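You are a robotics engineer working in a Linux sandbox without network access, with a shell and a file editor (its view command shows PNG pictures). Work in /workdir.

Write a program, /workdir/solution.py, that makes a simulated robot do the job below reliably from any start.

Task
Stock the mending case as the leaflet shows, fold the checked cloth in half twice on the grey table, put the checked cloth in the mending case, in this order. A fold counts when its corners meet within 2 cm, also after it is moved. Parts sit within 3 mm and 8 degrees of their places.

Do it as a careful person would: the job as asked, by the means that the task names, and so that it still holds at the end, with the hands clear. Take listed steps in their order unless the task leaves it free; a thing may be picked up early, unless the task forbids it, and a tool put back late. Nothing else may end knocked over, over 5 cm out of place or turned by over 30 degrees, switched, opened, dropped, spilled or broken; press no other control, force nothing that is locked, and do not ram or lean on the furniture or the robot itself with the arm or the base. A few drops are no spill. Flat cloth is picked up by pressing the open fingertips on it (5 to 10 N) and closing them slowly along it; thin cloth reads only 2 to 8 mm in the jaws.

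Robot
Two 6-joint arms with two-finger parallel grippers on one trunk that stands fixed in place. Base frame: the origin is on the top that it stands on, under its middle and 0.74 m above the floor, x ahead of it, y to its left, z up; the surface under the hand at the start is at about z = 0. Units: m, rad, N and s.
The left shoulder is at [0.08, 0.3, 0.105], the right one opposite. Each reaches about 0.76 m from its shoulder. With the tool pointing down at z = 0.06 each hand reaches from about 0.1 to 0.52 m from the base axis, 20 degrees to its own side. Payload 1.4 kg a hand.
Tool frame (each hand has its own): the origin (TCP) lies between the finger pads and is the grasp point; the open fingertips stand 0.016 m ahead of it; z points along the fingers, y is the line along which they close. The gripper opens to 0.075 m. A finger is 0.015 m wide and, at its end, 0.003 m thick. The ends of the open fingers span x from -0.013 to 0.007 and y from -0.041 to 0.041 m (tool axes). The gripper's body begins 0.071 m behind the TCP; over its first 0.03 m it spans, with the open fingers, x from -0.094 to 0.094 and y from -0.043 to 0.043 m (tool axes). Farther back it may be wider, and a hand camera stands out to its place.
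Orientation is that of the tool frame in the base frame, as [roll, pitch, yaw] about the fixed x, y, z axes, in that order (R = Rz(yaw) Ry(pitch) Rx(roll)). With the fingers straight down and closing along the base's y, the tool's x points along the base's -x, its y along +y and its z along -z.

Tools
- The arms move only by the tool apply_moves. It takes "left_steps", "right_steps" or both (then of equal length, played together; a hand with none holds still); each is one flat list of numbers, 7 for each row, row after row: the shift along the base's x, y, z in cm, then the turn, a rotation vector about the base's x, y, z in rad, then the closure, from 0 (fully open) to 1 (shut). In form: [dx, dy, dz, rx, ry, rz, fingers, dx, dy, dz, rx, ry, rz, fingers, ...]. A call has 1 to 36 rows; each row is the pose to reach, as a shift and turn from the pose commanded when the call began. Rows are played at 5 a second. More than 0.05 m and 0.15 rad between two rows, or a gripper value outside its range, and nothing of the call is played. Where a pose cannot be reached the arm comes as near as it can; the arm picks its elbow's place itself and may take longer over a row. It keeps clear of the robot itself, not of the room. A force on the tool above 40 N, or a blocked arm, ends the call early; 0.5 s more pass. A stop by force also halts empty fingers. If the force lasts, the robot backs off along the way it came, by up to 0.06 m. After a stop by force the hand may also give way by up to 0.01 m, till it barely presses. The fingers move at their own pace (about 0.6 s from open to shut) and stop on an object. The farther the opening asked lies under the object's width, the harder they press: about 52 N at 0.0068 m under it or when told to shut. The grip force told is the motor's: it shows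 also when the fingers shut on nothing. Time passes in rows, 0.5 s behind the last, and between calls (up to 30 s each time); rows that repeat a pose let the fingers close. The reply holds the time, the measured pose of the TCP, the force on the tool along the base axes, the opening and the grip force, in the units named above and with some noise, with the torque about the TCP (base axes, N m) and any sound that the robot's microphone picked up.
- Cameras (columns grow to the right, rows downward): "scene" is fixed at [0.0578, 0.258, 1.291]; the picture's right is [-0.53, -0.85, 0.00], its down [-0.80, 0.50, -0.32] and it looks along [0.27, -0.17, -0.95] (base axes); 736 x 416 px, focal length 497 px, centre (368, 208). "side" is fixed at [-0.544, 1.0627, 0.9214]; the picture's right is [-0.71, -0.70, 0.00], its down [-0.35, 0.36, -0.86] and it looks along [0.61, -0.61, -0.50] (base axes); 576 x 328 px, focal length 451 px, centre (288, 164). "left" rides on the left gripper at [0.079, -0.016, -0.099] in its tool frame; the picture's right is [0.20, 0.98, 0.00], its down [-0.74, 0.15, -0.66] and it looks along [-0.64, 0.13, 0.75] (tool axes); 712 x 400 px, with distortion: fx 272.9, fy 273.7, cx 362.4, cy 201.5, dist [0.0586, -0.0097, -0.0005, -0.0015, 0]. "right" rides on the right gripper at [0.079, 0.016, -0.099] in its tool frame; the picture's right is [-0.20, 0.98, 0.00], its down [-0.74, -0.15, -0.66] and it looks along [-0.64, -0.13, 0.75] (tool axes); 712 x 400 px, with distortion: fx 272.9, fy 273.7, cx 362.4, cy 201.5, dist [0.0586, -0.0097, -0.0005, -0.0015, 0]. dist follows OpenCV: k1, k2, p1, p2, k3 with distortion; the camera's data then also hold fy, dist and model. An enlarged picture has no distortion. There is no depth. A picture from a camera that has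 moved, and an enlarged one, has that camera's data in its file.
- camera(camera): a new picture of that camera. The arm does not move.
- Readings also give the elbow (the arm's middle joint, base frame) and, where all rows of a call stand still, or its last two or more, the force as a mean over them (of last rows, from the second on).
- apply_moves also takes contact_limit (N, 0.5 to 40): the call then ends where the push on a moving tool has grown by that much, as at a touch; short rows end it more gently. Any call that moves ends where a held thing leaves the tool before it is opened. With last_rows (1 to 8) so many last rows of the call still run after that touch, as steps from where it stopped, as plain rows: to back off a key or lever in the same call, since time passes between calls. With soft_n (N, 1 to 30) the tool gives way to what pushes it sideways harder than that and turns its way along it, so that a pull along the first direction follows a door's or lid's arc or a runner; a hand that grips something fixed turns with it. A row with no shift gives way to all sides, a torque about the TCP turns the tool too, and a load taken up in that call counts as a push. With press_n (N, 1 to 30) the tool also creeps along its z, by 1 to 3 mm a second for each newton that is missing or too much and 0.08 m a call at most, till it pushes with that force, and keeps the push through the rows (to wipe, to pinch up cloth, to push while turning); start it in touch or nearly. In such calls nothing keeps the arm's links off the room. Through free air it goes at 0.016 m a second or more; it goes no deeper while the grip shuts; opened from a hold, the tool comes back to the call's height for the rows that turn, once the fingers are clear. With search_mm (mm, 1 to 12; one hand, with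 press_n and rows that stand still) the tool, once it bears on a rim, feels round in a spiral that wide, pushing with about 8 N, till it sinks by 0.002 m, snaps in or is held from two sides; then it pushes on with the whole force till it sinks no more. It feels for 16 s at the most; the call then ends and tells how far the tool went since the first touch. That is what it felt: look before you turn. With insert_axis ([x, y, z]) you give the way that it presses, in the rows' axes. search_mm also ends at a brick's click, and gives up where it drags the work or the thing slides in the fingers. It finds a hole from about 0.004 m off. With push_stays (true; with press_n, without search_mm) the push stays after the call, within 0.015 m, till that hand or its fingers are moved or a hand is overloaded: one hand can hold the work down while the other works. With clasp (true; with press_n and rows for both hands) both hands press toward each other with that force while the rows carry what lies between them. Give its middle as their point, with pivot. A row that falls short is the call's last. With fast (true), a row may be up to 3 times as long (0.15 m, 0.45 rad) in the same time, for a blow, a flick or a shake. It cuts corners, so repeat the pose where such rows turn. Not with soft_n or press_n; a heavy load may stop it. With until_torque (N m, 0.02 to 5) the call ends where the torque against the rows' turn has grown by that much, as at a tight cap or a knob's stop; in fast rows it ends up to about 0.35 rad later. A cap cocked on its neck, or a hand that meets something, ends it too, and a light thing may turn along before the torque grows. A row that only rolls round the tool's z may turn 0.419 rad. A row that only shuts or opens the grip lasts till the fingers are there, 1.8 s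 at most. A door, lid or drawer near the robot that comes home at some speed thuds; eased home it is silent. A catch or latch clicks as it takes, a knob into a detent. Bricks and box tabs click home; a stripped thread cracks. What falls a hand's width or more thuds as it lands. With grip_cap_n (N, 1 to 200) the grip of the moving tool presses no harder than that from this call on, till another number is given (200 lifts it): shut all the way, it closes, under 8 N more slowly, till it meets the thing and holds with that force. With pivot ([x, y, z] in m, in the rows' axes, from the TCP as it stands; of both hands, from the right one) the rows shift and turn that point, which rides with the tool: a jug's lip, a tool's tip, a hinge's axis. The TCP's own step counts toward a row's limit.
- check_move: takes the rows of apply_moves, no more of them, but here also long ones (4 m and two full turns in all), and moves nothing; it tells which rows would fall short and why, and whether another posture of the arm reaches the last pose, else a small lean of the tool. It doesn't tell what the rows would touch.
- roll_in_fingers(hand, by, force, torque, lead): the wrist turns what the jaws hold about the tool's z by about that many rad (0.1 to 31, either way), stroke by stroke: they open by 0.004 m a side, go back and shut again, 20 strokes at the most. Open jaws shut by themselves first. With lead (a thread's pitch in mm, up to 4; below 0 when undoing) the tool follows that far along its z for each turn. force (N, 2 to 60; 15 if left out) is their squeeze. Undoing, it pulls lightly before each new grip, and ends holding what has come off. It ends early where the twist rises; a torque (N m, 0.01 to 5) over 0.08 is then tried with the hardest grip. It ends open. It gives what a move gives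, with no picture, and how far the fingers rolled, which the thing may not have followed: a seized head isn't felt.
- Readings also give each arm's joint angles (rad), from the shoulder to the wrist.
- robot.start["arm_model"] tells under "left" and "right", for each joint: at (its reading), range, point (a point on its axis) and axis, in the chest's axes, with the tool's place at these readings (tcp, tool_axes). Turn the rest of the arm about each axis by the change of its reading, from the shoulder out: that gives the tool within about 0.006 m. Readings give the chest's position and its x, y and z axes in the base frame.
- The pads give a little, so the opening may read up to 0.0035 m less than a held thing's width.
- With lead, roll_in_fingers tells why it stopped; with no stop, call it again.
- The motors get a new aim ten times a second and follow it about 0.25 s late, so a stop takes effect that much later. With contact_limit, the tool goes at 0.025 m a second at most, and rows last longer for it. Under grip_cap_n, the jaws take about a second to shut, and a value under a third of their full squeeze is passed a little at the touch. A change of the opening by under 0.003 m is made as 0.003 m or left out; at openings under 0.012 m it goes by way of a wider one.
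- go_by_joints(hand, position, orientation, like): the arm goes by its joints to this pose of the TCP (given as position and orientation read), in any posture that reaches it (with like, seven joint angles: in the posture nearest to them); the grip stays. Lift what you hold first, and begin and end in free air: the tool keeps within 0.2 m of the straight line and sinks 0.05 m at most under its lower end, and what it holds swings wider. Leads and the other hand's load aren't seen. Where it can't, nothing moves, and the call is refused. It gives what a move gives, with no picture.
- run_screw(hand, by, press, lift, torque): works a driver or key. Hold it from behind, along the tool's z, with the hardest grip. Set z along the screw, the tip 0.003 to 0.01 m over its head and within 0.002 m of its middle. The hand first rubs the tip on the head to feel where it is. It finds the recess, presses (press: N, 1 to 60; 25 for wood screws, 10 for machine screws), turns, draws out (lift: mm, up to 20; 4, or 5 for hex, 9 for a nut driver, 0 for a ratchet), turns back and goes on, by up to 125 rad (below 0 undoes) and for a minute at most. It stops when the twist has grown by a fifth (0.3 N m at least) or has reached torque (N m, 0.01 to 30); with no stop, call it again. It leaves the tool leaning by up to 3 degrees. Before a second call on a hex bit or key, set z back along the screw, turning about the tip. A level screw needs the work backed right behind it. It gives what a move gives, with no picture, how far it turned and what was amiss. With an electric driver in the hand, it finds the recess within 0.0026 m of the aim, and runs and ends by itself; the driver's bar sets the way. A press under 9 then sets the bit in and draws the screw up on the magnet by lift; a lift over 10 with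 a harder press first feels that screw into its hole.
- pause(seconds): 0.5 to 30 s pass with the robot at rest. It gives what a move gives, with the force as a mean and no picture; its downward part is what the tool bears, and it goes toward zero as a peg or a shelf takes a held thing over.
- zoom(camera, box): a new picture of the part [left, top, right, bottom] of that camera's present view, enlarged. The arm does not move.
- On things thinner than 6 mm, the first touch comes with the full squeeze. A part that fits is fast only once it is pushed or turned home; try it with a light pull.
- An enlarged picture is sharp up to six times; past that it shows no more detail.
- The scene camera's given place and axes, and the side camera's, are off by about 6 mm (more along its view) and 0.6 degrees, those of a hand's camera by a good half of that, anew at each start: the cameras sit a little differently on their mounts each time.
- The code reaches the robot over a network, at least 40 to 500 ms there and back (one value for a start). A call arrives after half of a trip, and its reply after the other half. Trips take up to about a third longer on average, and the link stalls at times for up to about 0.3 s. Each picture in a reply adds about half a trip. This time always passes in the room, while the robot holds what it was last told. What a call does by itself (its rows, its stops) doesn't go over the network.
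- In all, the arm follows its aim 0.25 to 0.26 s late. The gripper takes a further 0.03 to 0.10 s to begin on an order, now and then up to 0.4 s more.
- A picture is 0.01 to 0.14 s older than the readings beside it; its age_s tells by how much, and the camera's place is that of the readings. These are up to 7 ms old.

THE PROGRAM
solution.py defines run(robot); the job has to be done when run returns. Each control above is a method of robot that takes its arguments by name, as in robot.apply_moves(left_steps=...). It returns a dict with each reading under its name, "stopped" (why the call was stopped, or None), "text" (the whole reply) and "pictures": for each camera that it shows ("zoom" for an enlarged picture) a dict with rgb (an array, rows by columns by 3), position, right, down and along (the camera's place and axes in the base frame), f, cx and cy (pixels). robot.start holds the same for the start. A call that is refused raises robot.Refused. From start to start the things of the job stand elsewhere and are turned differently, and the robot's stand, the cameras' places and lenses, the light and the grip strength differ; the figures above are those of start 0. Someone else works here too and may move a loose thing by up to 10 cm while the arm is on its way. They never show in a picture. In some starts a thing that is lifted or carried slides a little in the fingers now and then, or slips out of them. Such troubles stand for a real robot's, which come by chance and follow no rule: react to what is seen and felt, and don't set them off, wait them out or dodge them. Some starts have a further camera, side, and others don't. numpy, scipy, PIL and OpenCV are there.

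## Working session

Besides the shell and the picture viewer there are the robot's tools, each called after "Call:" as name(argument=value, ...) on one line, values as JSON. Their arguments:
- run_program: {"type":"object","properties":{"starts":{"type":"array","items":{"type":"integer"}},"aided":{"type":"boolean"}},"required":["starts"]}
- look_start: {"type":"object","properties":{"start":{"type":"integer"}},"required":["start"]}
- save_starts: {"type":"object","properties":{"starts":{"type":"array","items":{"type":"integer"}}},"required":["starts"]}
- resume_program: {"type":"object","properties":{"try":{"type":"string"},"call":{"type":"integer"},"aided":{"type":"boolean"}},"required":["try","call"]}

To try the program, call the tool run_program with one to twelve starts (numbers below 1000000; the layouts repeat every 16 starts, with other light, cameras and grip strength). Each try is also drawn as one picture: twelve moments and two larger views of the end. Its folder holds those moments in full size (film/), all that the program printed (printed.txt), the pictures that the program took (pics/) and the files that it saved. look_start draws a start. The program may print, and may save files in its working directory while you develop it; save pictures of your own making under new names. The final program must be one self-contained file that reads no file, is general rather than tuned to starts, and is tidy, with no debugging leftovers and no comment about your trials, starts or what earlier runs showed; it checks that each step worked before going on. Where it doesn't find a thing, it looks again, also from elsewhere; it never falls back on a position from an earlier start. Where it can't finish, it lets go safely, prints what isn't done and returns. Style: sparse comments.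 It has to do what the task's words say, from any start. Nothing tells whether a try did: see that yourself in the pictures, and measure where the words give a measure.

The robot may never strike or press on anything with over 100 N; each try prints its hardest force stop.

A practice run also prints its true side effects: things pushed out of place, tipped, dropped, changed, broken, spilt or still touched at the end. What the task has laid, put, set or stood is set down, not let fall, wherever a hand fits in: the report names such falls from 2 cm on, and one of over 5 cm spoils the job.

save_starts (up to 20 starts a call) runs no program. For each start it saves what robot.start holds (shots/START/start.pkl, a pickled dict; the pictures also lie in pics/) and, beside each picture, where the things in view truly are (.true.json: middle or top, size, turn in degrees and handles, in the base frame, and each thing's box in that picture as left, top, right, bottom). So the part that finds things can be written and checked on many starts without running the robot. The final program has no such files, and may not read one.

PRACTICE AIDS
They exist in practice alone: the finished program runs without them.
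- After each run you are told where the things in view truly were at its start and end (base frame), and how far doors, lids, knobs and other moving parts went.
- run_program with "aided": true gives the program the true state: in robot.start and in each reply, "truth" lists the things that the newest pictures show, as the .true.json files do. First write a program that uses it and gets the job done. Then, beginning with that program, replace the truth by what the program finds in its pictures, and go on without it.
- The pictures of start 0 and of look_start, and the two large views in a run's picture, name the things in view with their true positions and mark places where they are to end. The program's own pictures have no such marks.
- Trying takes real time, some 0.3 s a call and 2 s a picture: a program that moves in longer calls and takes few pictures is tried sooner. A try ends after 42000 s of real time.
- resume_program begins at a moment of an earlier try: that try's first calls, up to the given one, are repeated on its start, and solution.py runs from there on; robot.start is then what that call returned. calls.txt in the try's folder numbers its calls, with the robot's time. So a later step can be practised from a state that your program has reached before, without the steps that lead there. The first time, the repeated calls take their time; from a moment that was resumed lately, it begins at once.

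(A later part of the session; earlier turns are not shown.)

```bash
cd /workdir; for s in 0 1 5 10; do echo == $s; W=150 ./lg 013_start$s "PECKS|SEATED|TROUBLE|Trouble|Error|check|on rim|stopped"; done
```

```text
== 0
69 116s PECKS pin pot 1
77 128s SEATED pin pot[305.2 -155.4 6.9][-0.02 -0. 1. ]0.60 [0.1768 0.599 -0.1127]
106 182s on rim [1.1957 0.9573 -0.3 ]
110 190s on rim [0.5965 0.6626 -0.3 ]
114 198s on rim [-0.2213 0.1208 -0.3 ]
118 206s on rim [0.1094 0.2663 -0.3 ]
122 215s on rim [0.555 -0.0009 -0.3 ]
126 223s on rim [-0.4018 -0.1605 -0.3 ]
130 231s on rim [0.2996 -0.0818 -0.3 ]
134 239s on rim [-0.4161 0.3327 -0.3 ]
138 248s on rim [-0.0238 -0.2831 -0.3 ]
142 256s on rim [1.2311 -0.1354 -0.3 ]
146 264s on rim [-0.7039 0.0061 -0.3 ]
150 272s on rim [0.3407 -0.1962 -0.3 ]
154 280s on rim [0.2647 0.0416 -0.3 ]
158 289s on rim [-1.2774 -0.019 -0.3 ]
158 289s TROUBLE tape measure it does not go in
 raise Trouble('it does not go in')
<run_path>.Trouble: it does not go in
== 1
20 16s check right hand would fall short: row 28, 29, 30 (row 28: joint 4, 6 at its end (1 is at the shoulder); short by 0.009 m and 2.478 rad; anothe
21 16s check right hand would fall short: row 27, 28, 29, 30 (row 27: joint 6 at its end (1 is at the shoulder); short by 0.005 m and 2.531 rad; anoth
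22 16s check right hand would fall short: row 22 (row 22: joint 4 at its end (1 is at the shoulder); short by 0.01 m and 5.603 rad; another posture of
23 16s check right hand would fall short: row 25, 26, 27, 28, 29, 30 (row 25: joint 4 at its end (1 is at the shoulder); short by 0.004 m and 2.95 rad
24 16s check right hand would fall short: row 25, 26, 27, 28, 29, 30 (row 25: joint 4 at its end (1 is at the shoulder); short by 0.005 m and 4.259 ra
25 16s check right hand would fall short: row 25, 26, 27, 28, 29, 30 (row 25: joint 6 at its end (1 is at the shoulder); short by 0.005 m and 2.182 ra
26 16s check right hand would fall short: row 29, 30 (row 29: joint 6 at its end (1 is at the shoulder); short by 0.005 m and 2.304 rad; another postu
27 16s check right hand would fall short: row 28, 29, 30 (row 28: joint 6 at its end (1 is at the shoulder); short by 0.009 m and 2.601 rad; another p
28 16s check right hand would fall short: row 24, 25, 26, 27, 28, 29, 30 (row 24: joint 4, 6 at its end (1 is at the shoulder); short by 0.008 m and 2
29 16s check right hand would fall short: row 25, 26, 27, 28, 29, 30 (row 25: joint 4 at its end (1 is at the shoulder); short by 0.006 m and 3.595 ra
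30 16s check right hand would fall short: row 20 (row 20: joint 4 at its end (1 is at the shoulder); short by 0.007 m and 4.677 rad; another posture o
31 16s check right hand would fall short: row 29, 30 (row 29: joint 6 at its end (1 is at the shoulder); short by 0.005 m and 2.304 rad; another postu
32 16s check right hand would fall short: row 24, 25, 26, 27, 28, 29, 30 (row 24: joint 6 at its end (1 is at the shoulder); short by 0.002 m and 1.97
33 16s check right hand would fall short: row 18 (row 18: joint 4 at its end (1 is at the shoulder); short by 0.013 m and 4.573 rad; another posture o
34 16s check right hand would fall short: row 19, 20, 21, 22, 23, 24, 25, 26, 27, 28, 29, 30 (row 19: joint 6 at its end (1 is at the shoulder); short
35 16s check right hand would fall short: row 29, 30 (row 29: joint 6 at its end (1 is at the shoulder); short by 0.002 m and 2.374 rad; another postu
36 16s check right hand would fall short: row 21 (row 21: joint 4 at its end (1 is at the shoulder); short by 0.035 m and 5.62 rad; another posture of
37 16s check right hand would fall short: row 21 (row 21: joint 4 at its end (1 is at the shoulder); short by 0.031 m and 4.922 rad; another posture o
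87 93s PECKS pin pot 1
95 100s SEATED pin pot[254.2 -301.7 6.2][0. 0.01 1. ]0.52 [-1.178 -0.0852 -0.8342]
102 108s TROUBLE tape measure it is no longer where it was
133 148s on rim [-3.7 -1.7 -0.3]
137 154s on rim [5.2 0.4 -0.3]
141 160s on rim [-2.9341 -1.0509 -0.3 ]
145 166s on rim [-1.4248 -0.1433 -0.3 ]
149 172s on rim [5.6 1.1 -0.3]
153 178s on rim [-0.7574 -0.2634 -0.3 ]
157 184s on rim [-5. -2.3 -0.3]
161 190s on rim [2.8397 2.1386 -0.3 ]
165 196s on rim [-3.1869 -1.2726 -0.3 ]
169 202s on rim [6.1 1.3 -0.3]
173 208s on rim [-0.1941 0.7227 -0.3 ]
177 214s on rim [-1.1604 -0.6643 -0.3 ]
181 220s PECKS tape measure 13
189 228s SEATED tape measure[254.9 -369.9 5.4][-0.01 -0. 1. ]0.73 [-0.7345 -0.3316 -1.5888]
218 267s PECKS thimble 1
226 275s SEATED thimble[256.1 -195.4 11.2][-0. -0. 1.]0.71 [0.1616 0.2343 0.186 ]
251 308s PECKS needle tube 1
259 316s SEATED needle tube[255.8 -243.6 4.7][0. 0. 1.]0.72 [-0.3462 0.0128 -0.3171]
284 348s PECKS teal 1
292 356s SEATED teal[214.9 -285.8 11.2][-0.01 0. 1. ]0.82 [0.6395 -0.0334 0.192 ]
317 391s on rim [-2.4952 -1.6763 -0.3 ]
321 397s PECKS orange 2
329 405s SEATED orange[214.8 -240.1 11.4][-0. -0.01 1. ]0.79 [0.6845 0.7279 0.4386]
354 441s PECKS pink 1
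357 445s TROUBLE pink the case is not where it was
 raise Trouble('the case is not where it was')
<run_path>.Trouble: the case is not where it was
== 5
29 38s check right hand would fall short: row 29, 30 (row 29: joint 6 at its end (1 is at the shoulder); short by 0.002 m and 2.269 rad; another postu
30 38s check right hand would fall short: row 29, 30 (row 29: joint 6 at its end (1 is at the shoulder); short by 0.002 m and 2.269 rad; another postu
31 38s check right hand would fall short: row 29, 30 (row 29: joint 6 at its end (1 is at the shoulder); short by 0.002 m and 2.269 rad; another postu
32 38s check right hand would fall short: row 29, 30 (row 29: joint 6 at its end (1 is at the shoulder); short by 0.002 m and 2.269 rad; another postu
33 38s check right hand would fall short: row 29, 30 (row 29: joint 6 at its end (1 is at the shoulder); short by 0.002 m and 2.269 rad; another postu
34 38s check right hand would fall short: row 29, 30 (row 29: joint 6 at its end (1 is at the shoulder); short by 0.002 m and 2.269 rad; another postu
35 38s check right hand would fall short: row 27, 28, 29, 30 (row 27: joint 6 at its end (1 is at the shoulder); short by 0.004 m and 2.234 rad; anoth
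36 38s check right hand would fall short: row 26, 27, 28, 29, 30 (row 26: joint 6 at its end (1 is at the shoulder); short by 0.006 m and 2.164 rad; a
37 38s check right hand would fall short: row 27, 28, 29, 30 (row 27: joint 6 at its end (1 is at the shoulder); short by 0.004 m and 2.217 rad; anoth
38 38s check right hand would fall short: row 29, 30 (row 29: joint 6 at its end (1 is at the shoulder); short by 0.008 m and 2.234 rad; another postu
39 38s check right hand would fall short: row 25, 26, 27, 28, 29, 30 (row 25: joint 4 at its end (1 is at the shoulder); short by 0.016 m and 5.149 ra
40 38s check right hand would fall short: row 26, 27, 28, 29, 30 (row 26: joint 6 at its end (1 is at the shoulder); short by 0.006 m and 2.286 rad; a
41 38s check right hand would fall short: row 26, 27, 28, 29, 30 (row 26: joint 6 at its end (1 is at the shoulder); short by 0.007 m and 2.199 rad; a
42 38s check right hand would fall short: row 28, 29, 30 (row 28: joint 6 at its end (1 is at the shoulder); short by 0.005 m and 2.182 rad; another p
43 38s check right hand would fall short: row 24, 25, 26, 27, 28, 29, 30 (row 24: joint 6 at its end (1 is at the shoulder); short by 0.005 m and 2.35
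44 38s check right hand would fall short: row 27, 28, 29, 30 (row 27: joint 6 at its end (1 is at the shoulder); short by 0.009 m and 2.391 rad; anoth
45 38s check right hand would fall short: row 26, 27, 28, 29, 30 (row 26: joint 6 at its end (1 is at the shoulder); short by 0.005 m and 2.251 rad; a
46 38s check right hand would fall short: row 29, 30 (row 29: joint 6 at its end (1 is at the shoulder); short by 0.008 m and 2.234 rad; another postu
47 38s check right hand would fall short: row 28, 29, 30 (row 28: joint 6 at its end (1 is at the shoulder); short by 0.01 m and 2.182 rad; another po
48 38s check right hand would fall short: row 28, 29, 30 (row 28: joint 6 at its end (1 is at the shoulder); short by 0.022 m and 2.251 rad; another p
49 38s check right hand would fall short: row 28, 29, 30 (row 28: joint 6 at its end (1 is at the shoulder); short by 0.008 m and 2.304 rad; another p
50 38s check right hand would fall short: row 26, 27, 28, 29, 30 (row 26: joint 6 at its end (1 is at the shoulder); short by 0.006 m and 2.129 rad; a
51 38s check right hand would fall short: row 23, 24, 25, 26, 27, 28, 29, 30 (row 23: joint 4 at its end (1 is at the shoulder); short by 0.02 m and 4
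52 38s check right hand would fall short: row 28, 29, 30 (row 28: joint 6 at its end (1 is at the shoulder); short by 0.01 m and 2.304 rad; another po
53 38s check right hand would fall short: row 26, 27, 28, 29, 30 (row 26: joint 6 at its end (1 is at the shoulder); short by 0.005 m and 2.112 rad; a
54 38s check right hand would fall short: row 28, 29, 30 (row 28: joint 6 at its end (1 is at the shoulder); short by 0.023 m and 2.112 rad; another p
55 38s check right hand would fall short: row 29, 30 (row 29: joint 6 at its end (1 is at the shoulder); short by 0.006 m and 2.269 rad; another postu
56 38s check right hand would fall short: row 24, 25, 26, 27, 28, 29, 30 (row 24: joint 6 at its end (1 is at the shoulder); short by 0.002 m and 2.05
57 38s check right hand would fall short: row 29, 30 (row 29: joint 6 at its end (1 is at the shoulder); short by 0.003 m and 2.269 rad; another postu
58 38s check right hand would fall short: row 27, 28, 29, 30 (row 27: joint 6 at its end (1 is at the shoulder); short by 0.013 m and 2.217 rad; anoth
59 38s check right hand would fall short: row 26, 27, 28, 29, 30 (row 26: joint 6 at its end (1 is at the shoulder); short by 0.007 m and 2.112 rad; a
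60 38s check right hand would fall short: row 22, 23, 24, 25, 26, 27, 28, 29, 30 (row 22: joint 6 at its end (1 is at the shoulder); short by 0.002 m 
61 38s check right hand would fall short: row 28, 29, 30 (row 28: joint 6 at its end (1 is at the shoulder); short by 0.009 m and 2.304 rad; another p
62 38s check right hand would fall short: row 28, 29, 30 (row 28: joint 6 at its end (1 is at the shoulder); short by 0.008 m and 2.339 rad; another p
63 38s check right hand would fall short: row 24, 25, 26, 27, 28, 29, 30 (row 24: joint 4 at its end (1 is at the shoulder); short by 0.006 m and 4.74
64 38s check right hand would fall short: row 29, 30 (row 29: joint 6 at its end (1 is at the shoulder); short by 0.008 m and 2.234 rad; another postu
65 38s check right hand would fall short: row 28, 29, 30 (row 28: joint 6 at its end (1 is at the shoulder); short by 0.013 m and 2.164 rad; another p
66 38s check right hand would fall short: row 29, 30 (row 29: joint 6 at its end (1 is at the shoulder); short by 0.006 m and 2.269 rad; another postu
67 38s check right hand would fall short: row 23, 24, 25, 26, 27, 28, 29, 30 (row 23: joint 6 at its end (1 is at the shoulder); short by 0.005 m and 
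68 38s check right hand would fall short: row 29, 30 (row 29: joint 6 at its end (1 is at the shoulder); short by 0.004 m and 2.269 rad; another postu
69 38s check right hand would fall short: row 21, 22, 23, 24, 25, 26, 27, 28, 29, 30 (row 21: joint 6 at its end (1 is at the shoulder); short by 0.00
70 38s check right hand would fall short: row 28, 29, 30 (row 28: joint 6 at its end (1 is at the shoulder); short by 0.017 m and 2.321 rad; another p
71 38s check right hand would fall short: row 23 (row 23: joint 4 at its end (1 is at the shoulder); short by 0.004 m and 4.852 rad; another posture o
72 38s check right hand would fall short: row 28, 29, 30 (row 28: joint 6 at its end (1 is at the shoulder); short by 0.01 m and 2.234 rad; another po
73 38s check right hand would fall short: row 28, 29, 30 (row 28: joint 6 at its end (1 is at the shoulder); short by 0.009 m and 2.321 rad; another p
74 38s check right hand would fall short: row 21 (row 21: the arm can't take that pose from this posture; short by 0.02 m and 5.794 rad; another postu
75 38s check right hand would fall short: row 27, 28, 29, 30 (row 27: joint 6 at its end (1 is at the shoulder); short by 0.013 m and 2.443 rad; anoth
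76 38s check right hand would fall short: row 20, 21, 22, 23, 24, 25, 26, 27, 28, 29, 30 (row 20: joint 6 at its end (1 is at the shoulder); short by 
77 38s check right hand would fall short: row 25, 26, 27, 28, 29, 30 (row 25: joint 6 at its end (1 is at the shoulder); short by 0.011 m and 2.793 ra
78 38s check right hand would fall short: row 29, 30 (row 29: joint 6 at its end (1 is at the shoulder); short by 0.005 m and 2.269 rad; another postu
79 38s check right hand would fall short: row 21, 22, 23, 24, 25, 26, 27, 28, 29, 30 (row 21: joint 6 at its end (1 is at the shoulder); short by 0.01
80 38s check right hand would fall short: row 20 (row 20: joint 4 at its end (1 is at the shoulder); short by 0.023 m and 4.59 rad; another posture of
81 38s check right hand would fall short: row 21 (row 21: joint 4 at its end (1 is at the shoulder); short by 0.017 m and 5.445 rad; another posture o
82 38s check right hand would fall short: row 29, 30 (row 29: joint 6 at its end (1 is at the shoulder); short by 0.005 m and 2.286 rad; another postu
83 38s check right hand would fall short: row 28, 29, 30 (row 28: joint 6 at its end (1 is at the shoulder); short by 0.023 m and 2.426 rad; another p
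84 38s check right hand would fall short: row 23, 24, 25, 26, 27, 28, 29, 30 (row 23: joint 4 at its end (1 is at the shoulder); short by 0.008 m and 
125 112s on rim [0.0333 1.1437 -0.3 ]
129 119s PECKS pin pot 2
137 128s SEATED pin pot[312.4 -153.4 6.5][-0. 0.01 1. ]0.56 [-0.6491 0.495 -0.541 ]
162 165s on rim [0.7966 1.0305 -0.3 ]
166 172s on rim [-0.4279 0.4906 -0.3 ]
170 179s PECKS tape measure 3
178 188s SEATED tape measure[314.2 -222. 7.6][0. 0.01 1. ]0.62 [0.8581 -0.1275 0.5974]
203 224s on rim [-2.8779 -0.0494 -0.3 ]
207 231s on rim [3.136 1.7753 -0.3 ]
211 238s on rim [-2.1508 -0.828 -0.3 ]
215 245s PECKS thimble 4
223 254s SEATED thimble[314. -48. 11.2][-0. -0.01 1. ]0.68 [0.3303 -0.099 0.2288]
248 292s on rim [-0.5193 0.6423 -0.3 ]
252 299s PECKS needle tube 2
260 309s SEATED needle tube[313.5 -95.8 5. ][0.01 0.01 1. ]0.66 [-0.3612 0.0933 -0.0259]
285 346s on rim [-0.6352 0.718 -0.3 ]
289 353s PECKS teal 2
297 363s SEATED teal[272.4 -137.7 11. ][-0.01 0. 1. ]0.82 [0.3925 0.2865 0.0014]
322 401s on rim [-0.7687 0.2538 -0.3 ]
326 408s on rim [-0.4003 1.1252 -0.3 ]
330 414s PECKS orange 3
338 425s SEATED orange[271.7 -92.4 11.1][-0. -0.01 1. ]0.82 [-0.1531 0.573 0.0786]
363 463s PECKS pink 1
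366 467s TROUBLE pink the case is not where it was
 raise Trouble('the case is not where it was')
<run_path>.Trouble: the case is not where it was
== 10
69 92s on rim [-0.1678 0.3651 -0.3 ]
73 98s PECKS pin pot 2
81 106s SEATED pin pot[324.6 -259.5 6.6][0. 0.01 1. ]0.52 [-0.5549 0.1096 -0.4376]
106 138s on rim [-1.7603 0.2145 -0.3 ]
110 144s on rim [-0.1892 0.3714 -0.3 ]
114 150s on rim [-0.445 0.1064 -0.3 ]
118 156s on rim [3.5 -0.4 -0.3]
122 162s on rim [-1.6863 0.2262 -0.3 ]
126 169s on rim [-1.7968 0.1742 -0.3 ]
130 175s on rim [3.5 -0.5 -0.3]
134 181s on rim [-1.7214 0.2295 -0.3 ]
< truncated lines 166-943 >
...092 m and 0.017 rad; an
975 391s check right hand would fall short: row 1, 2, 3, 4, 5, 6, 7, 8, 9, 10, 11, 12, 13, 14, 15, 16, 17, 18, 19, 20, 21, 22, 23, 24 (row 1: the arm 
976 391s check right hand would fall short: row 1, 2, 3, 4, 5, 6, 7, 8, 9, 10, 11, 12, 13, 14, 15, 16, 17, 18, 19, 20, 21, 22, 23, 24, 25, 26, 27, 28,
977 391s check right hand would fall short: row 1, 2, 3, 4, 5, 6, 7, 8, 9, 10, 11, 12, 13, 14, 15, 16, 17, 18, 19, 20, 21, 22, 23, 24, 25, 26, 27, 28,
978 391s check right hand would fall short: row 1, 2, 3, 4, 5, 6, 7, 8, 9, 10, 11, 12, 13, 14, 15, 16, 17, 18, 19, 20, 21, 22, 23, 24, 25, 26, 27, 28,
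979 391s check right hand would fall short: row 1, 2, 3, 4, 5, 6, 7, 8, 9, 10, 11, 12, 13, 14, 15, 16, 17, 18, 19, 20, 21, 22, 23, 24, 25, 26, 27, 28,
980 391s check right hand would fall short: row 1, 2, 3, 4, 5, 6, 7, 8, 9, 10, 11, 12, 13, 14, 15, 16, 17, 18, 19, 20, 21, 22, 23, 24, 25, 26, 27, 28,
981 391s check right hand would fall short: row 1, 2, 3, 4, 5, 6, 21, 22, 23, 24, 25, 26, 27, 28, 29, 30 (row 1: the arm would meet the robot's body; 
982 391s check right hand would fall short: row 1, 2, 3, 4, 5, 6, 7, 8, 9, 10, 11, 12, 13, 14, 15, 16, 17, 18, 19, 20, 21, 22, 23, 24, 25, 26, 27, 28,
983 391s check right hand would fall short: row 1, 2, 3, 4, 5, 6, 7, 8, 9, 10, 11, 12, 13, 14, 15, 16, 17, 18, 19, 20, 21, 22, 23, 24, 25, 26, 27, 28,
984 391s check right hand would fall short: row 1, 2, 3, 4, 5, 6, 7, 8, 9, 10, 11, 12, 13, 14, 15, 16, 17, 18, 19, 20, 21, 22, 23, 24, 25, 26, 27, 28,
985 391s check right hand would fall short: row 1, 2, 3, 4, 5, 6, 7, 8, 9, 10, 11, 12, 13, 14, 15, 16, 17, 18, 19, 20, 21, 22, 23, 24, 25, 26, 27, 28,
986 391s check right hand would fall short: row 1, 2, 3, 4, 5, 6, 7, 8, 9, 10, 11, 12, 13, 14, 15, 16, 17, 18, 19, 20, 21, 22, 23, 24, 25, 26, 27, 28,
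987 391s check right hand would fall short: row 1, 2, 3, 4, 5, 6, 7, 8, 9, 10, 11, 12, 13, 14, 15, 16, 17, 18, 19, 20, 21, 22, 23, 24, 25, 26, 27, 28,
988 391s check right hand would fall short: row 1, 2, 3, 4, 5, 6, 7, 8, 9, 10, 11, 12, 13, 14, 15, 16, 17, 18, 19, 20, 21, 22, 23, 24, 25, 26, 27, 28,
989 391s check right hand would fall short: row 1, 2, 3, 4, 5, 6, 7, 8, 9, 10, 11, 12, 13, 14, 15, 16, 17, 18, 19, 20, 21, 22, 23, 24, 25, 26, 27, 28,
990 391s check right hand would fall short: row 1, 2, 3, 4, 5, 6, 7, 8, 9, 10, 11, 12, 13, 14, 15, 16, 17, 18, 19, 20, 21, 22, 23, 24, 25, 26, 27, 28,
991 391s check right hand would fall short: row 1, 2, 3, 4, 5, 6, 7, 8, 9, 10, 11, 12, 13, 14, 15, 16, 17, 18, 19, 20, 21, 22, 23, 24, 25, 26, 27, 28,
992 391s check right hand would fall short: row 1, 2, 3, 4, 5, 6, 7, 8, 9, 10, 11, 12, 13, 14, 15, 16, 17, 18, 19, 20, 21, 22, 23, 24, 25, 26 (row 1: 
993 391s check right hand would fall short: row 1, 2, 3, 4, 5, 6, 7, 8, 9, 10, 11, 12, 13, 14, 15, 16, 17, 18, 19, 20, 21, 22, 23, 24, 25, 26, 27, 28,
994 391s check right hand would fall short: row 1, 2, 3, 4, 5, 6, 7, 8, 9, 10, 11, 12, 13, 14, 15, 16, 17, 18, 19, 20, 21, 22, 23, 24, 25, 26, 27, 28,
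995 391s check right hand would fall short: row 1, 2, 3, 4, 5, 6, 7, 8, 9, 10, 11, 12, 13, 14, 15, 16, 17, 18, 19, 20, 21, 22, 23, 24, 25, 26, 27, 28,
996 391s check right hand would fall short: row 1, 2, 3, 4, 5, 6, 7, 8, 9, 10, 11, 12, 13, 14, 15, 16, 17, 18, 19, 20, 21, 22, 23, 24, 25, 26, 27, 28,
997 391s check right hand would fall short: row 1, 2, 3, 4, 5, 6, 7, 8, 9, 11, 12, 13, 14, 15, 16, 17, 18, 19, 20, 21, 22, 23, 24, 25, 26 (row 1: the 
998 391s check right hand would fall short: row 1, 2, 3, 4, 5, 6, 7, 8, 9, 10, 11, 12, 13, 14, 15, 16, 17, 18, 19, 20, 21, 22, 23, 24, 25, 26, 27, 28,
998 391s TROUBLE teal the right arm cannot get there
1001 409s check right hand would fall short: row 1, 2, 3, 4, 5, 6, 7, 8, 9, 10, 11, 12, 13, 14, 15, 16, 17, 18, 19, 20, 21, 22, 23, 24, 25, 26, 27, 28
1002 409s check right hand would fall short: row 1, 2, 3, 4, 5, 6, 7, 8, 9, 10, 11, 12, 13, 14, 15, 16, 17, 18, 19, 20, 21, 22, 23, 24, 25, 26, 27, 28
1003 409s check right hand would fall short: row 1, 2, 3, 4, 5, 6, 7, 8, 9, 10, 11, 12, 13, 14, 15, 16, 17, 18, 19, 20, 21, 22, 23, 24, 25, 26, 27, 28
1004 409s check right hand would fall short: row 1, 2, 3, 4, 5, 6, 7, 8, 9, 10, 11, 12, 13, 14, 15, 16, 17, 18, 19, 20, 21, 22, 23, 24, 25, 26, 27, 28
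1005 409s check right hand would fall short: row 1, 2, 3, 4, 5, 6, 7, 8, 9, 10, 11, 12, 13, 14, 15, 16, 17, 18, 19, 20, 21, 22, 23, 24, 25, 26, 27, 28
1006 409s check right hand would fall short: row 1, 2, 3, 4, 5, 6, 7, 8, 9, 10, 11, 12, 13, 14, 15, 16, 17, 18, 19, 20, 21, 22, 23, 24, 25, 26, 27, 28
1007 409s check right hand would fall short: row 1, 2, 3, 4, 5, 6, 7, 8, 9, 10, 11, 12, 13, 14, 15, 16, 17, 18, 19, 20, 21, 22, 23, 24, 25, 26, 27, 28
1008 409s check right hand would fall short: row 1, 2, 3, 4, 5, 6, 7, 8, 9, 10, 11, 12, 13, 14, 15, 16, 17, 18, 19, 20, 21, 22, 23, 24, 25, 26, 27, 28
1009 409s check right hand would fall short: row 1, 2, 3, 4, 5, 6, 7, 8, 9, 10, 11, 12, 13, 14, 15, 16, 17, 18, 19, 20, 21, 22, 23, 24, 25, 26, 27, 28
1010 409s check right hand would fall short: row 1, 2, 3, 4, 5, 6, 7, 8, 9, 10, 11, 12, 13, 14, 15, 16, 17, 18, 19, 20, 21, 22, 23, 24, 25, 26, 27, 28
1011 409s check right hand would fall short: row 1, 2, 3, 4, 5, 6, 7, 8, 9, 10, 11, 12, 13, 14, 15, 19, 20, 21, 22, 23, 24, 28, 29, 30 (row 1: the arm
1012 409s check right hand would fall short: row 1, 2, 3, 4, 5, 6, 7, 8, 9, 10, 11, 12, 13, 14, 15, 16, 17, 18, 19, 20, 21, 22, 28, 29, 30 (row 1: the
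1013 409s check right hand would fall short: row 1, 2, 3, 4, 5, 6, 7, 8, 9, 10, 11, 12, 13, 14, 15, 16, 17, 18, 19, 20, 21, 22, 23, 24, 25, 26, 27 (ro
1014 409s check right hand would fall short: row 1, 2, 3, 4, 5, 6, 7, 8, 9, 10, 11, 12, 13, 14, 15, 16, 17, 18, 19, 20, 21, 22, 23, 24, 25, 26, 27, 28
1015 409s check right hand would fall short: row 1, 2, 3, 4, 5, 6, 7, 8, 9, 10, 11, 12, 13, 14, 15, 16, 17, 18, 19, 20, 21, 22, 23, 24, 25, 26, 27, 28
1016 409s check right hand would fall short: row 1, 2, 3, 4, 5, 6, 7, 8, 9, 10, 11, 12, 13, 14, 15, 16, 17, 18, 19, 20, 21, 22, 23, 24, 25, 26, 27, 28
1017 409s check right hand would fall short: row 1, 2, 3, 4, 5, 6, 7, 8, 9, 10, 11, 12, 13, 14, 15, 16, 17, 18, 19, 20, 21, 22, 23, 24, 25, 26, 27, 28
1018 409s check right hand would fall short: row 1, 2, 3, 4, 5, 6, 7, 8, 9, 10, 11, 12, 13, 14, 15, 16, 17, 18, 19, 20, 21, 22, 23, 24, 25, 26, 27, 28
1019 409s check right hand would fall short: row 1, 2, 3, 4, 5, 6, 7, 8, 9, 10, 11, 12, 13, 14, 15, 16, 17, 18, 19, 20, 21, 22, 23, 24, 25, 26, 27, 28
1020 409s check right hand would fall short: row 1, 2, 3, 4, 5, 6, 7, 8, 9, 10, 11, 12, 13, 14, 15, 16, 17, 18, 19, 20, 21, 22, 23, 24, 25, 26, 27, 28
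1021 409s check right hand would fall short: row 1, 2, 3, 4, 5, 6, 7, 8, 9, 10, 11, 12, 13, 14, 15, 16, 17, 18, 19, 20, 21, 22, 23, 24, 25, 26, 27, 28
1022 409s check right hand would fall short: row 1, 2, 3, 4, 5, 6, 7, 8, 9, 10, 11, 12, 13, 14, 15, 16, 17, 18, 19, 20, 21, 22, 23, 24, 25, 26, 27, 28
1023 409s check right hand would fall short: row 1, 2, 3, 4, 5, 6, 7, 8, 9, 10, 11, 12, 13, 14, 15, 16, 17, 18, 19, 20, 21, 22, 23, 24, 25, 26, 27, 28
1024 409s check right hand would fall short: row 1, 2, 3, 4, 5, 6, 7, 8, 9, 10, 11, 12, 13, 14, 15, 16, 17, 18, 19, 20, 21, 22, 23, 24, 25, 26, 27, 28
1025 409s check right hand would fall short: row 1, 2, 3, 4, 5, 6, 7, 8, 9, 10, 11, 12, 13, 14, 15, 16, 17, 18, 19, 20, 21, 22, 23, 24, 25, 26, 27, 28
1026 409s check right hand would fall short: row 1, 2, 3, 4, 5, 6, 7, 8, 9, 10, 11, 12, 13, 14, 15, 16, 17, 18, 19, 20, 21, 22, 23, 24, 25, 26, 27, 28
1027 409s check right hand would fall short: row 1, 2, 3, 4, 5, 6, 7, 8, 9, 10, 11, 12, 13, 14, 15, 16, 17, 18, 19, 20, 21, 22, 23, 24, 25, 26, 27, 28
1028 409s check right hand would fall short: row 1, 2, 3, 4, 5, 6, 7, 8, 9, 10, 11, 12, 13, 14, 15, 16, 17, 18, 19, 20, 21, 22, 23, 24, 25, 26, 27, 28
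1029 409s check right hand would fall short: row 1, 2, 3, 4, 5, 6, 7, 8, 9, 10, 11, 12, 13, 14, 15, 16, 17, 18, 19, 20, 21, 22, 23, 24, 25, 26, 27, 28
1030 409s check right hand would fall short: row 1, 2, 3, 4, 5, 6, 7, 8, 9, 10, 11, 12, 13, 14, 15, 16, 17, 18, 19, 20, 21, 22, 23, 24, 25, 26, 27, 28
1031 409s check right hand would fall short: row 1, 2, 3, 4, 5, 6, 7, 8, 9, 10, 11, 12, 13, 14, 15, 16, 17, 18, 19, 20, 21, 22, 23, 24, 25, 26, 27, 28
1032 409s check right hand would fall short: row 1, 2, 3, 4, 5, 6, 7, 8, 9, 10, 11, 12, 13, 14, 15, 16, 17, 18, 19, 20, 27, 28, 29, 30 (row 1: the arm
1033 409s check right hand would fall short: row 1, 2, 3, 4, 5, 6, 7, 8, 9, 10, 11, 12, 13, 14, 15, 16, 17, 18, 19, 20, 21, 22, 23, 24, 25, 26, 27, 28
1034 409s check right hand would fall short: row 1, 2, 3, 4, 5, 6, 7, 8, 9, 10, 11, 12, 13, 14, 15, 16, 17, 18, 19, 20, 21, 22, 23, 24, 25, 26, 27, 28
1035 409s check right hand would fall short: row 1, 2, 3, 4, 5, 6, 7, 8, 9, 10, 11, 12, 13, 14, 15, 16, 17, 18, 19, 20, 21, 22, 23, 24, 25, 26, 27, 28
1036 409s check right hand would fall short: row 1, 2, 3, 4, 5, 6, 7, 8, 12, 13, 14, 15, 16, 17, 18, 19, 20, 21, 22, 23, 24, 25, 26, 27 (row 1: the ar
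1037 409s check right hand would fall short: row 1, 2, 3, 4, 5, 6, 7, 8, 9, 10 (row 1: the arm would meet the robot's body; short by 0.133 m and 0.017
1038 409s check right hand would fall short: row 1, 2, 3, 4, 5, 6, 7, 8, 9, 10, 11, 12, 13, 14, 15, 16, 17, 18, 19, 20, 21, 22, 23, 24, 25, 26, 27, 28
1039 409s check right hand would fall short: row 1, 2, 3, 4, 5, 6, 7, 8, 9, 10, 11, 12, 13, 14, 15, 16, 17, 18, 19, 20, 21, 22, 23, 24, 25, 26, 27, 28
1040 409s check right hand would fall short: row 1, 2, 3, 4, 5, 6, 7, 8, 9, 10, 11, 12, 13, 14, 15, 16, 17, 18, 19, 20, 21, 22, 23, 24, 25, 26, 27, 28
1041 409s check right hand would fall short: row 1, 2, 3, 4, 5, 6, 7, 8, 9, 10, 11, 12, 13, 14, 15, 16, 17, 18, 19, 20, 21, 22, 23, 24, 25, 26 (row 1:
1042 409s check right hand would fall short: row 1, 2, 3, 4, 5, 6, 7, 8, 9, 10, 11, 12, 13, 14, 15, 16, 17, 18, 19, 20, 21, 22, 23, 24, 25, 26, 27, 28
1043 409s check right hand would fall short: row 1, 2, 3, 4, 5, 6, 7, 8, 9, 10, 11, 12, 13, 14, 15, 16, 17, 18, 19, 20, 21, 22, 23, 24, 25, 26, 27, 28
1044 409s check right hand would fall short: row 1, 2, 3, 4, 5, 6, 7, 8, 9, 10, 11, 12, 13, 14, 15, 16, 17, 18, 19, 20, 21, 22, 23, 24, 25, 26, 27, 28
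1045 409s check right hand would fall short: row 1, 2, 3, 4, 5, 6, 7, 8, 9, 10, 11, 12, 13, 14, 15, 16, 17, 18, 19, 20, 21, 22, 23, 24, 25, 26, 27, 28
1046 409s check right hand would fall short: row 1, 2, 3, 4, 5, 6, 7, 8, 9, 10, 11, 12, 13, 14, 15, 16, 17, 18, 19, 20, 21, 22, 23, 24, 25, 26 (row 1:
1047 409s check right hand would fall short: row 1, 2, 3, 4, 5, 6, 7, 8, 9, 10, 11, 12, 13, 14, 15, 16, 17, 18, 19, 20, 21, 22, 23, 24, 25, 26 (row 1:
1048 409s check right hand would fall short: row 1, 2, 3, 4, 5, 6, 7, 8, 9, 10, 11, 12, 13, 14, 15, 16, 17, 18, 19, 20, 21, 22, 23, 24, 25, 26 (row 1:
1049 409s check right hand would fall short: row 1, 2, 3, 4, 5, 6, 7, 8, 9, 10, 11, 12, 13, 14, 15, 16, 17, 18, 19, 20, 21, 22, 23, 24, 25, 26, 27, 28
1050 409s check right hand would fall short: row 1, 2, 3, 4, 5, 6, 7, 8, 9, 10, 11, 12, 13, 14, 15, 16, 17, 18, 19, 20, 21, 22, 23, 24, 25, 26, 27, 28
1051 409s check right hand would fall short: row 1, 2, 3, 4, 5, 6, 7, 8, 9, 10, 11, 12, 13, 14, 15, 16, 17, 18, 19, 20, 21, 22, 23, 24, 25, 26, 27, 28
1052 409s check right hand would fall short: row 1, 2, 3, 4, 5, 6, 7, 8, 9, 10, 11, 12, 13, 14, 15, 16, 17, 18, 19, 20, 21, 22, 23, 24, 25, 26, 27, 28
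1053 409s check right hand would fall short: row 1, 2, 3, 4, 5, 6, 7, 8, 9, 10, 11, 12, 13, 14, 15, 16, 17, 18, 19 (row 1: the arm would meet the robo
1054 409s check right hand would fall short: row 1, 2, 3, 4, 5, 6, 7, 8, 9, 10, 11, 12, 13, 14, 15, 16, 17, 18, 19, 20, 21, 22, 23, 24, 25, 26, 27, 28
1055 409s check right hand would fall short: row 1, 2, 3, 4, 5, 6, 7, 8, 9, 10, 11, 12, 13, 14, 15, 16, 17, 18, 19, 20, 21, 22, 23, 24, 25, 26, 27, 28
1056 409s check right hand would fall short: row 1, 2, 3, 4, 5, 6, 7, 8, 9, 10, 11, 12, 13, 14, 15, 16, 17, 18, 19, 20, 21, 22, 23, 24, 25, 26, 27, 28
1057 409s check right hand would fall short: row 1, 2, 3, 4, 5, 6, 7, 8, 9, 10, 11, 12, 13, 14, 15, 16, 17, 18, 19, 20, 21, 22, 23, 24, 25, 26, 27, 28
1058 409s check right hand would fall short: row 1, 2, 3, 4, 5, 6, 7, 8, 9, 20, 25, 29, 30 (row 1: the arm would meet the robot's body; short by 0.132
1059 409s check right hand would fall short: row 1, 2, 3, 4, 5, 6, 7, 8, 14, 15, 16, 17, 18, 19, 20, 21, 22, 23, 24, 25, 26, 27, 28, 29, 30 (row 1: th
1060 409s check right hand would fall short: row 1, 2, 3, 4, 5, 6, 7, 8, 9, 10, 11, 12, 13, 14, 15, 16, 17, 18, 19, 20, 21, 22, 23, 24, 25, 26, 27, 28
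1061 409s check right hand would fall short: row 1, 2, 3, 4, 5, 6, 7, 8, 9, 10, 11, 12, 13, 14, 15, 16, 17, 18, 19, 20, 21, 22, 23, 24, 25, 26, 27, 28
1062 409s check right hand would fall short: row 1, 2, 3, 4, 5, 6, 7, 8, 9, 10, 11, 12, 13, 14, 15, 16, 17, 18, 19, 20, 21, 22, 23, 24, 25, 26, 27, 28
1063 409s check right hand would fall short: row 1, 2, 3, 4, 5, 6, 7, 8, 9, 10, 11, 12, 13, 14, 15, 16, 17, 18, 19, 20, 21, 22, 23, 24, 25, 26, 27, 28
1064 409s check right hand would fall short: row 1, 2, 3, 4, 5, 6, 7, 8, 9, 10, 11, 12, 13, 14, 15, 16, 17, 18, 19, 20, 21, 22, 23, 24, 25, 26, 27, 28
1065 409s check right hand would fall short: row 1, 2, 3, 4, 5, 6, 7, 8, 9, 10, 11, 12, 13, 14, 15, 21, 22, 23, 24, 25 (row 1: the arm would meet the 
1066 409s check right hand would fall short: row 1, 2, 3, 4, 5, 6, 7, 8, 9, 10, 11, 12, 13, 14, 15, 16, 17, 18, 19, 20, 21, 22, 23, 24, 25, 26, 27, 28
1067 409s check right hand would fall short: row 1, 2, 3, 4, 5, 6, 7, 8, 9, 10, 11, 12, 13, 14, 15, 16, 17, 18, 19, 20, 21, 22, 23, 24, 25, 26, 27, 28
1068 409s check right hand would fall short: row 1, 2, 3, 4, 5, 6, 7, 8, 9, 10, 11, 12, 13, 14, 15, 16, 17, 18, 19, 20, 21, 22, 23, 24, 25, 26, 27, 28
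1069 409s check right hand would fall short: row 1, 2, 3, 4, 5, 6, 7, 8, 9, 10, 11, 12, 13, 14, 15, 16, 17, 18, 19, 20, 21, 22, 23, 24, 25, 26, 27, 28
1070 409s check right hand would fall short: row 1, 2, 3, 4, 5, 6, 7, 8, 9, 10, 11, 12, 13, 14, 15, 16, 17, 18, 19, 20, 21, 22, 23, 24, 25, 26, 27, 28
1071 409s check right hand would fall short: row 1, 2, 3, 4, 5, 6, 7, 8, 9, 10, 11, 12, 13, 14, 15, 16, 17, 18, 19, 20, 21, 22, 23, 24, 25, 26, 27, 28
1072 409s check right hand would fall short: row 1, 2, 3, 4, 5, 6, 7, 8, 9, 10, 11, 12, 13, 14, 15, 16, 17, 18, 19, 20, 21, 22, 23, 24, 25, 26, 27, 28
1073 409s check right hand would fall short: row 1, 2, 3, 4, 5, 6, 7, 8, 9, 10, 11, 12, 13, 14, 15, 16, 17, 18, 19, 20, 21, 22, 23, 24, 25, 26, 27, 28
1073 409s TROUBLE teal the right arm cannot get there
 raise Trouble(f'the {self.side} arm cannot get there')
<run_path>.Trouble: the right arm cannot get there
 raise Trouble(f'the {arm.side} arm is too short')
<run_path>.Trouble: the right arm is too short
```

```bash
cd /workdir && wc -l src/* x/* && cat src/1_geometry.py
```

```text
  181 src/1_geometry.py
  285 src/2_vision.py
  130 src/3_room.py
  195 src/4_parts.py
  381 src/5_robot.py
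  266 src/6_stock.py
   43 src/dev_hooks.py
   17 x/cal.py
   20 x/fric.py
    8 x/stock.py
 1526 total
"""Stock the mending case, fold the checked cloth twice and lay it in the case."""
from contextlib import suppress
from itertools import product

import cv2
import numpy as np
from scipy.optimize import least_squares, linear_sum_assignment
from scipy.spatial.transform import Rotation, Slerp

PI = np.pi
X, Y, Z = np.eye(3)


class Trouble(Exception):
    """A step did not work."""


class Stopped(Exception):
    """The robot broke off a move."""


# ---------------------------------------------------------------- geometry

def norm(v):
    return np.linalg.norm(v, axis=-1)


def unit(v):
    return v / np.maximum(norm(v), 1e-9)[..., None]


def rot(vector):
    return Rotation.from_rotvec(vector).as_matrix()


def rotvec(matrix):
    return Rotation.from_matrix(matrix[..., :3, :3]).as_rotvec()


def pose(position, matrix=np.eye(3)):
    position = np.asarray(position, float)
    frame = np.zeros(np.broadcast_shapes(position.shape[:-1], matrix.shape[:-2]) + (4, 4))
    frame[..., :3, :3], frame[..., :3, 3], frame[..., 3, 3] = matrix[..., :3, :3], position, 1
    return frame


def place(frame):
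    return frame[..., :3, 3]


def apply(frame, points):
    points = np.asarray(points, float)
    if frame.ndim == 2:
        return points @ frame[:3, :3].T + place(frame)
    return points @ frame[:, :3, :3].swapaxes(1, 2) + place(frame)[:, None]


def inverse(frame):
    return np.linalg.inv(frame)


def shifted(frame, by):
    return pose(by) @ frame


def nudged(frame, change):
    return pose(place(frame) + change[:3], rot(change[3:6]) @ frame[:3, :3])


def flat(v):
    return v * [1, 1, 0]


def heading(v):
    return np.arctan2(v[..., 1], v[..., 0])


def grid(*axes):
    return np.stack(np.meshgrid(*axes, indexing='ij'), -1).reshape(-1, len(axes)).astype(float)


def span(reach, step):
    return np.arange(-round(reach / step), round(reach / step) + 1) * step


def line(start, end, step=.02, turn=.1, rows=1):
    """Poses on the straight way from start (left out) to end."""
    change = np.r_[place(end) - place(start), rotvec(end @ inverse(start))]
    rows = int(np.ceil(max(norm(change[:3]) / step, norm(change[3:]) / turn, rows)))
    return [nudged(start, change * (i + 1) / rows) for i in range(rows)]


# -------------------------------------------------------------- kinematics

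ROOTS = {'left': pose([.06, .3, .105]), 'right': pose([.06, -.3, .105])}
DOWN = np.diag([-1., 1., -1.])
WRIST = np.array([-.044, 0, -.1663])
CAMERA = pose([.078, .017, -.0997], rot([-.5154, -.632, 1.6906]))
TIP = .016
OPEN = .075
LOWER = np.array([-2.583, -1.536, -1.536, -3.107, -1.536, -2.059])
UPPER = np.array([2.583, 2.059, 1.483, -.035, 1.536, 2.059])


def hand_down(yaw, lean=0.):
    """Fingers down, camera looking along yaw; a positive lean points them ahead."""
    return rot(np.multiply.outer(yaw, Z)) @ rot(-np.multiply.outer(lean, Y)) @ DOWN


def links(root, joints):
    """Frames of upper arm, forearm, wrist and tool for rows of joint angles."""
    def turn(i, axis):
        return rot(np.multiply.outer(joints[..., i], axis))
    upper = root @ pose(0 * Z, turn(0, Z)) @ pose([.02, 0, 0], turn(1, Y))
    fore = upper @ pose([0, 0, .264], turn(2, Y))
    wrist = fore @ pose([.245, 0, .06], turn(3, Y))
    tool = wrist @ pose([0, 0, -.074], turn(4, -X) @ turn(5, -Z) @ DOWN) @ pose(-WRIST)
    return upper, fore, wrist, tool


def forward(root, joints):
    return links(root, joints)[3]


def backward(root, tool):
    """Joint angles for tool poses; NaN where the arm is too short."""
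    tool = inverse(root) @ tool
    wrist = place(tool) + tool[..., :3, :3] @ WRIST
    swing = heading(wrist)
    rest = rot(-np.multiply.outer(swing, Z)) @ tool[..., :3, :3] @ DOWN
    pitch = np.arctan2(rest[..., 0, 2], rest[..., 2, 2])
    bend = np.arcsin(np.clip(rest[..., 1, 2], -1, 1))
    roll = -np.arctan2(rest[..., 1, 0], rest[..., 1, 1])
    out = norm(flat(wrist)) - .02 + .074 * np.sin(pitch)
    up = wrist[..., 2] + .074 * np.cos(pitch)
    fore = np.hypot(.245, .06)
    cosine = (out ** 2 + up ** 2 - .264 ** 2 - fore ** 2) / (2 * .264 * fore)
    fold = np.where(abs(cosine) < 1, np.arccos(np.clip(cosine, -1, 1)), np.nan)
    shoulder = np.arctan2(out, up) - np.arctan2(fore * np.sin(fold), .264 + fore * np.cos(fold))
    elbow = fold - np.arctan2(.245, .06)
    return np.stack([swing, shoulder, elbow, pitch - shoulder - elbow, bend, roll], -1)


def sag(joints):
    """How far the joints give under the arm's weight, unseen by the motors."""
    upper, fore, hand = np.cumsum(joints[..., 1:4], -1).T
    wrist = -1.42 * np.sin(hand)
    elbow = wrist + 1.28 * np.sin(fore) + 4.38 * np.cos(fore)
    return np.array([elbow + 7.44 * np.sin(upper), elbow, wrist]).T * [.0008, .0008, .009] @ np.eye(6)[1:4]


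def in_range(joints, margin=.015):
    bent = joints[..., 2] > -1.15 + 2 * margin
    return ((joints > LOWER + margin) & (joints < UPPER - margin)).all(-1) & bent


def finger_thickness(z):
    return np.interp(z, [-.055, -.014, TIP], [.028, .007, .003])


FINGER = np.array([[.007, -.066], [.007, TIP], [-.005, TIP], [-.049, -.027], [-.097, -.049],
                   [-.097, -.066]])


def finger_balls(gap):
    """Balls (x, y, z, radius) along the rims of both fingers, in the tool frame."""
    rim = np.vstack([np.linspace(a, b, int(norm(b - a) / .007) + 1, endpoint=False)
                     for a, b in zip(FINGER[:-1], FINGER[1:])])
    inset = np.c_[np.clip(rim[:, 0], -.094, .0055), np.minimum(rim[:, 1], TIP - .0015)]
    return np.array([[x, side * (gap / 2 + y), z, .0015] for x, z in inset for side in (1, -1)
                     for y in (.0015, finger_thickness(z) - .0015)])


HAND_BALLS = np.vstack([
    grid(np.linspace(-.083, -.005, 4), np.linspace(-.038, .038, 4), [-.079], [.015]),
    grid([-.044], [0], [-.11, -.14, -.166], [.036]),
    grid(np.linspace(0, .065, 6), [.013], [-.112], [.008]),
    [[.091, .019, -.111, .019]]])
LINK_BALLS = (grid([0], [0], np.linspace(0, .264, 9), [.042]),
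              np.linspace([0, 0, .03, .05], [.245, 0, .06, .04], 7),
              np.array([[.045, 0, -.074, .042], [.035, 0, -.03, .035]]))
```

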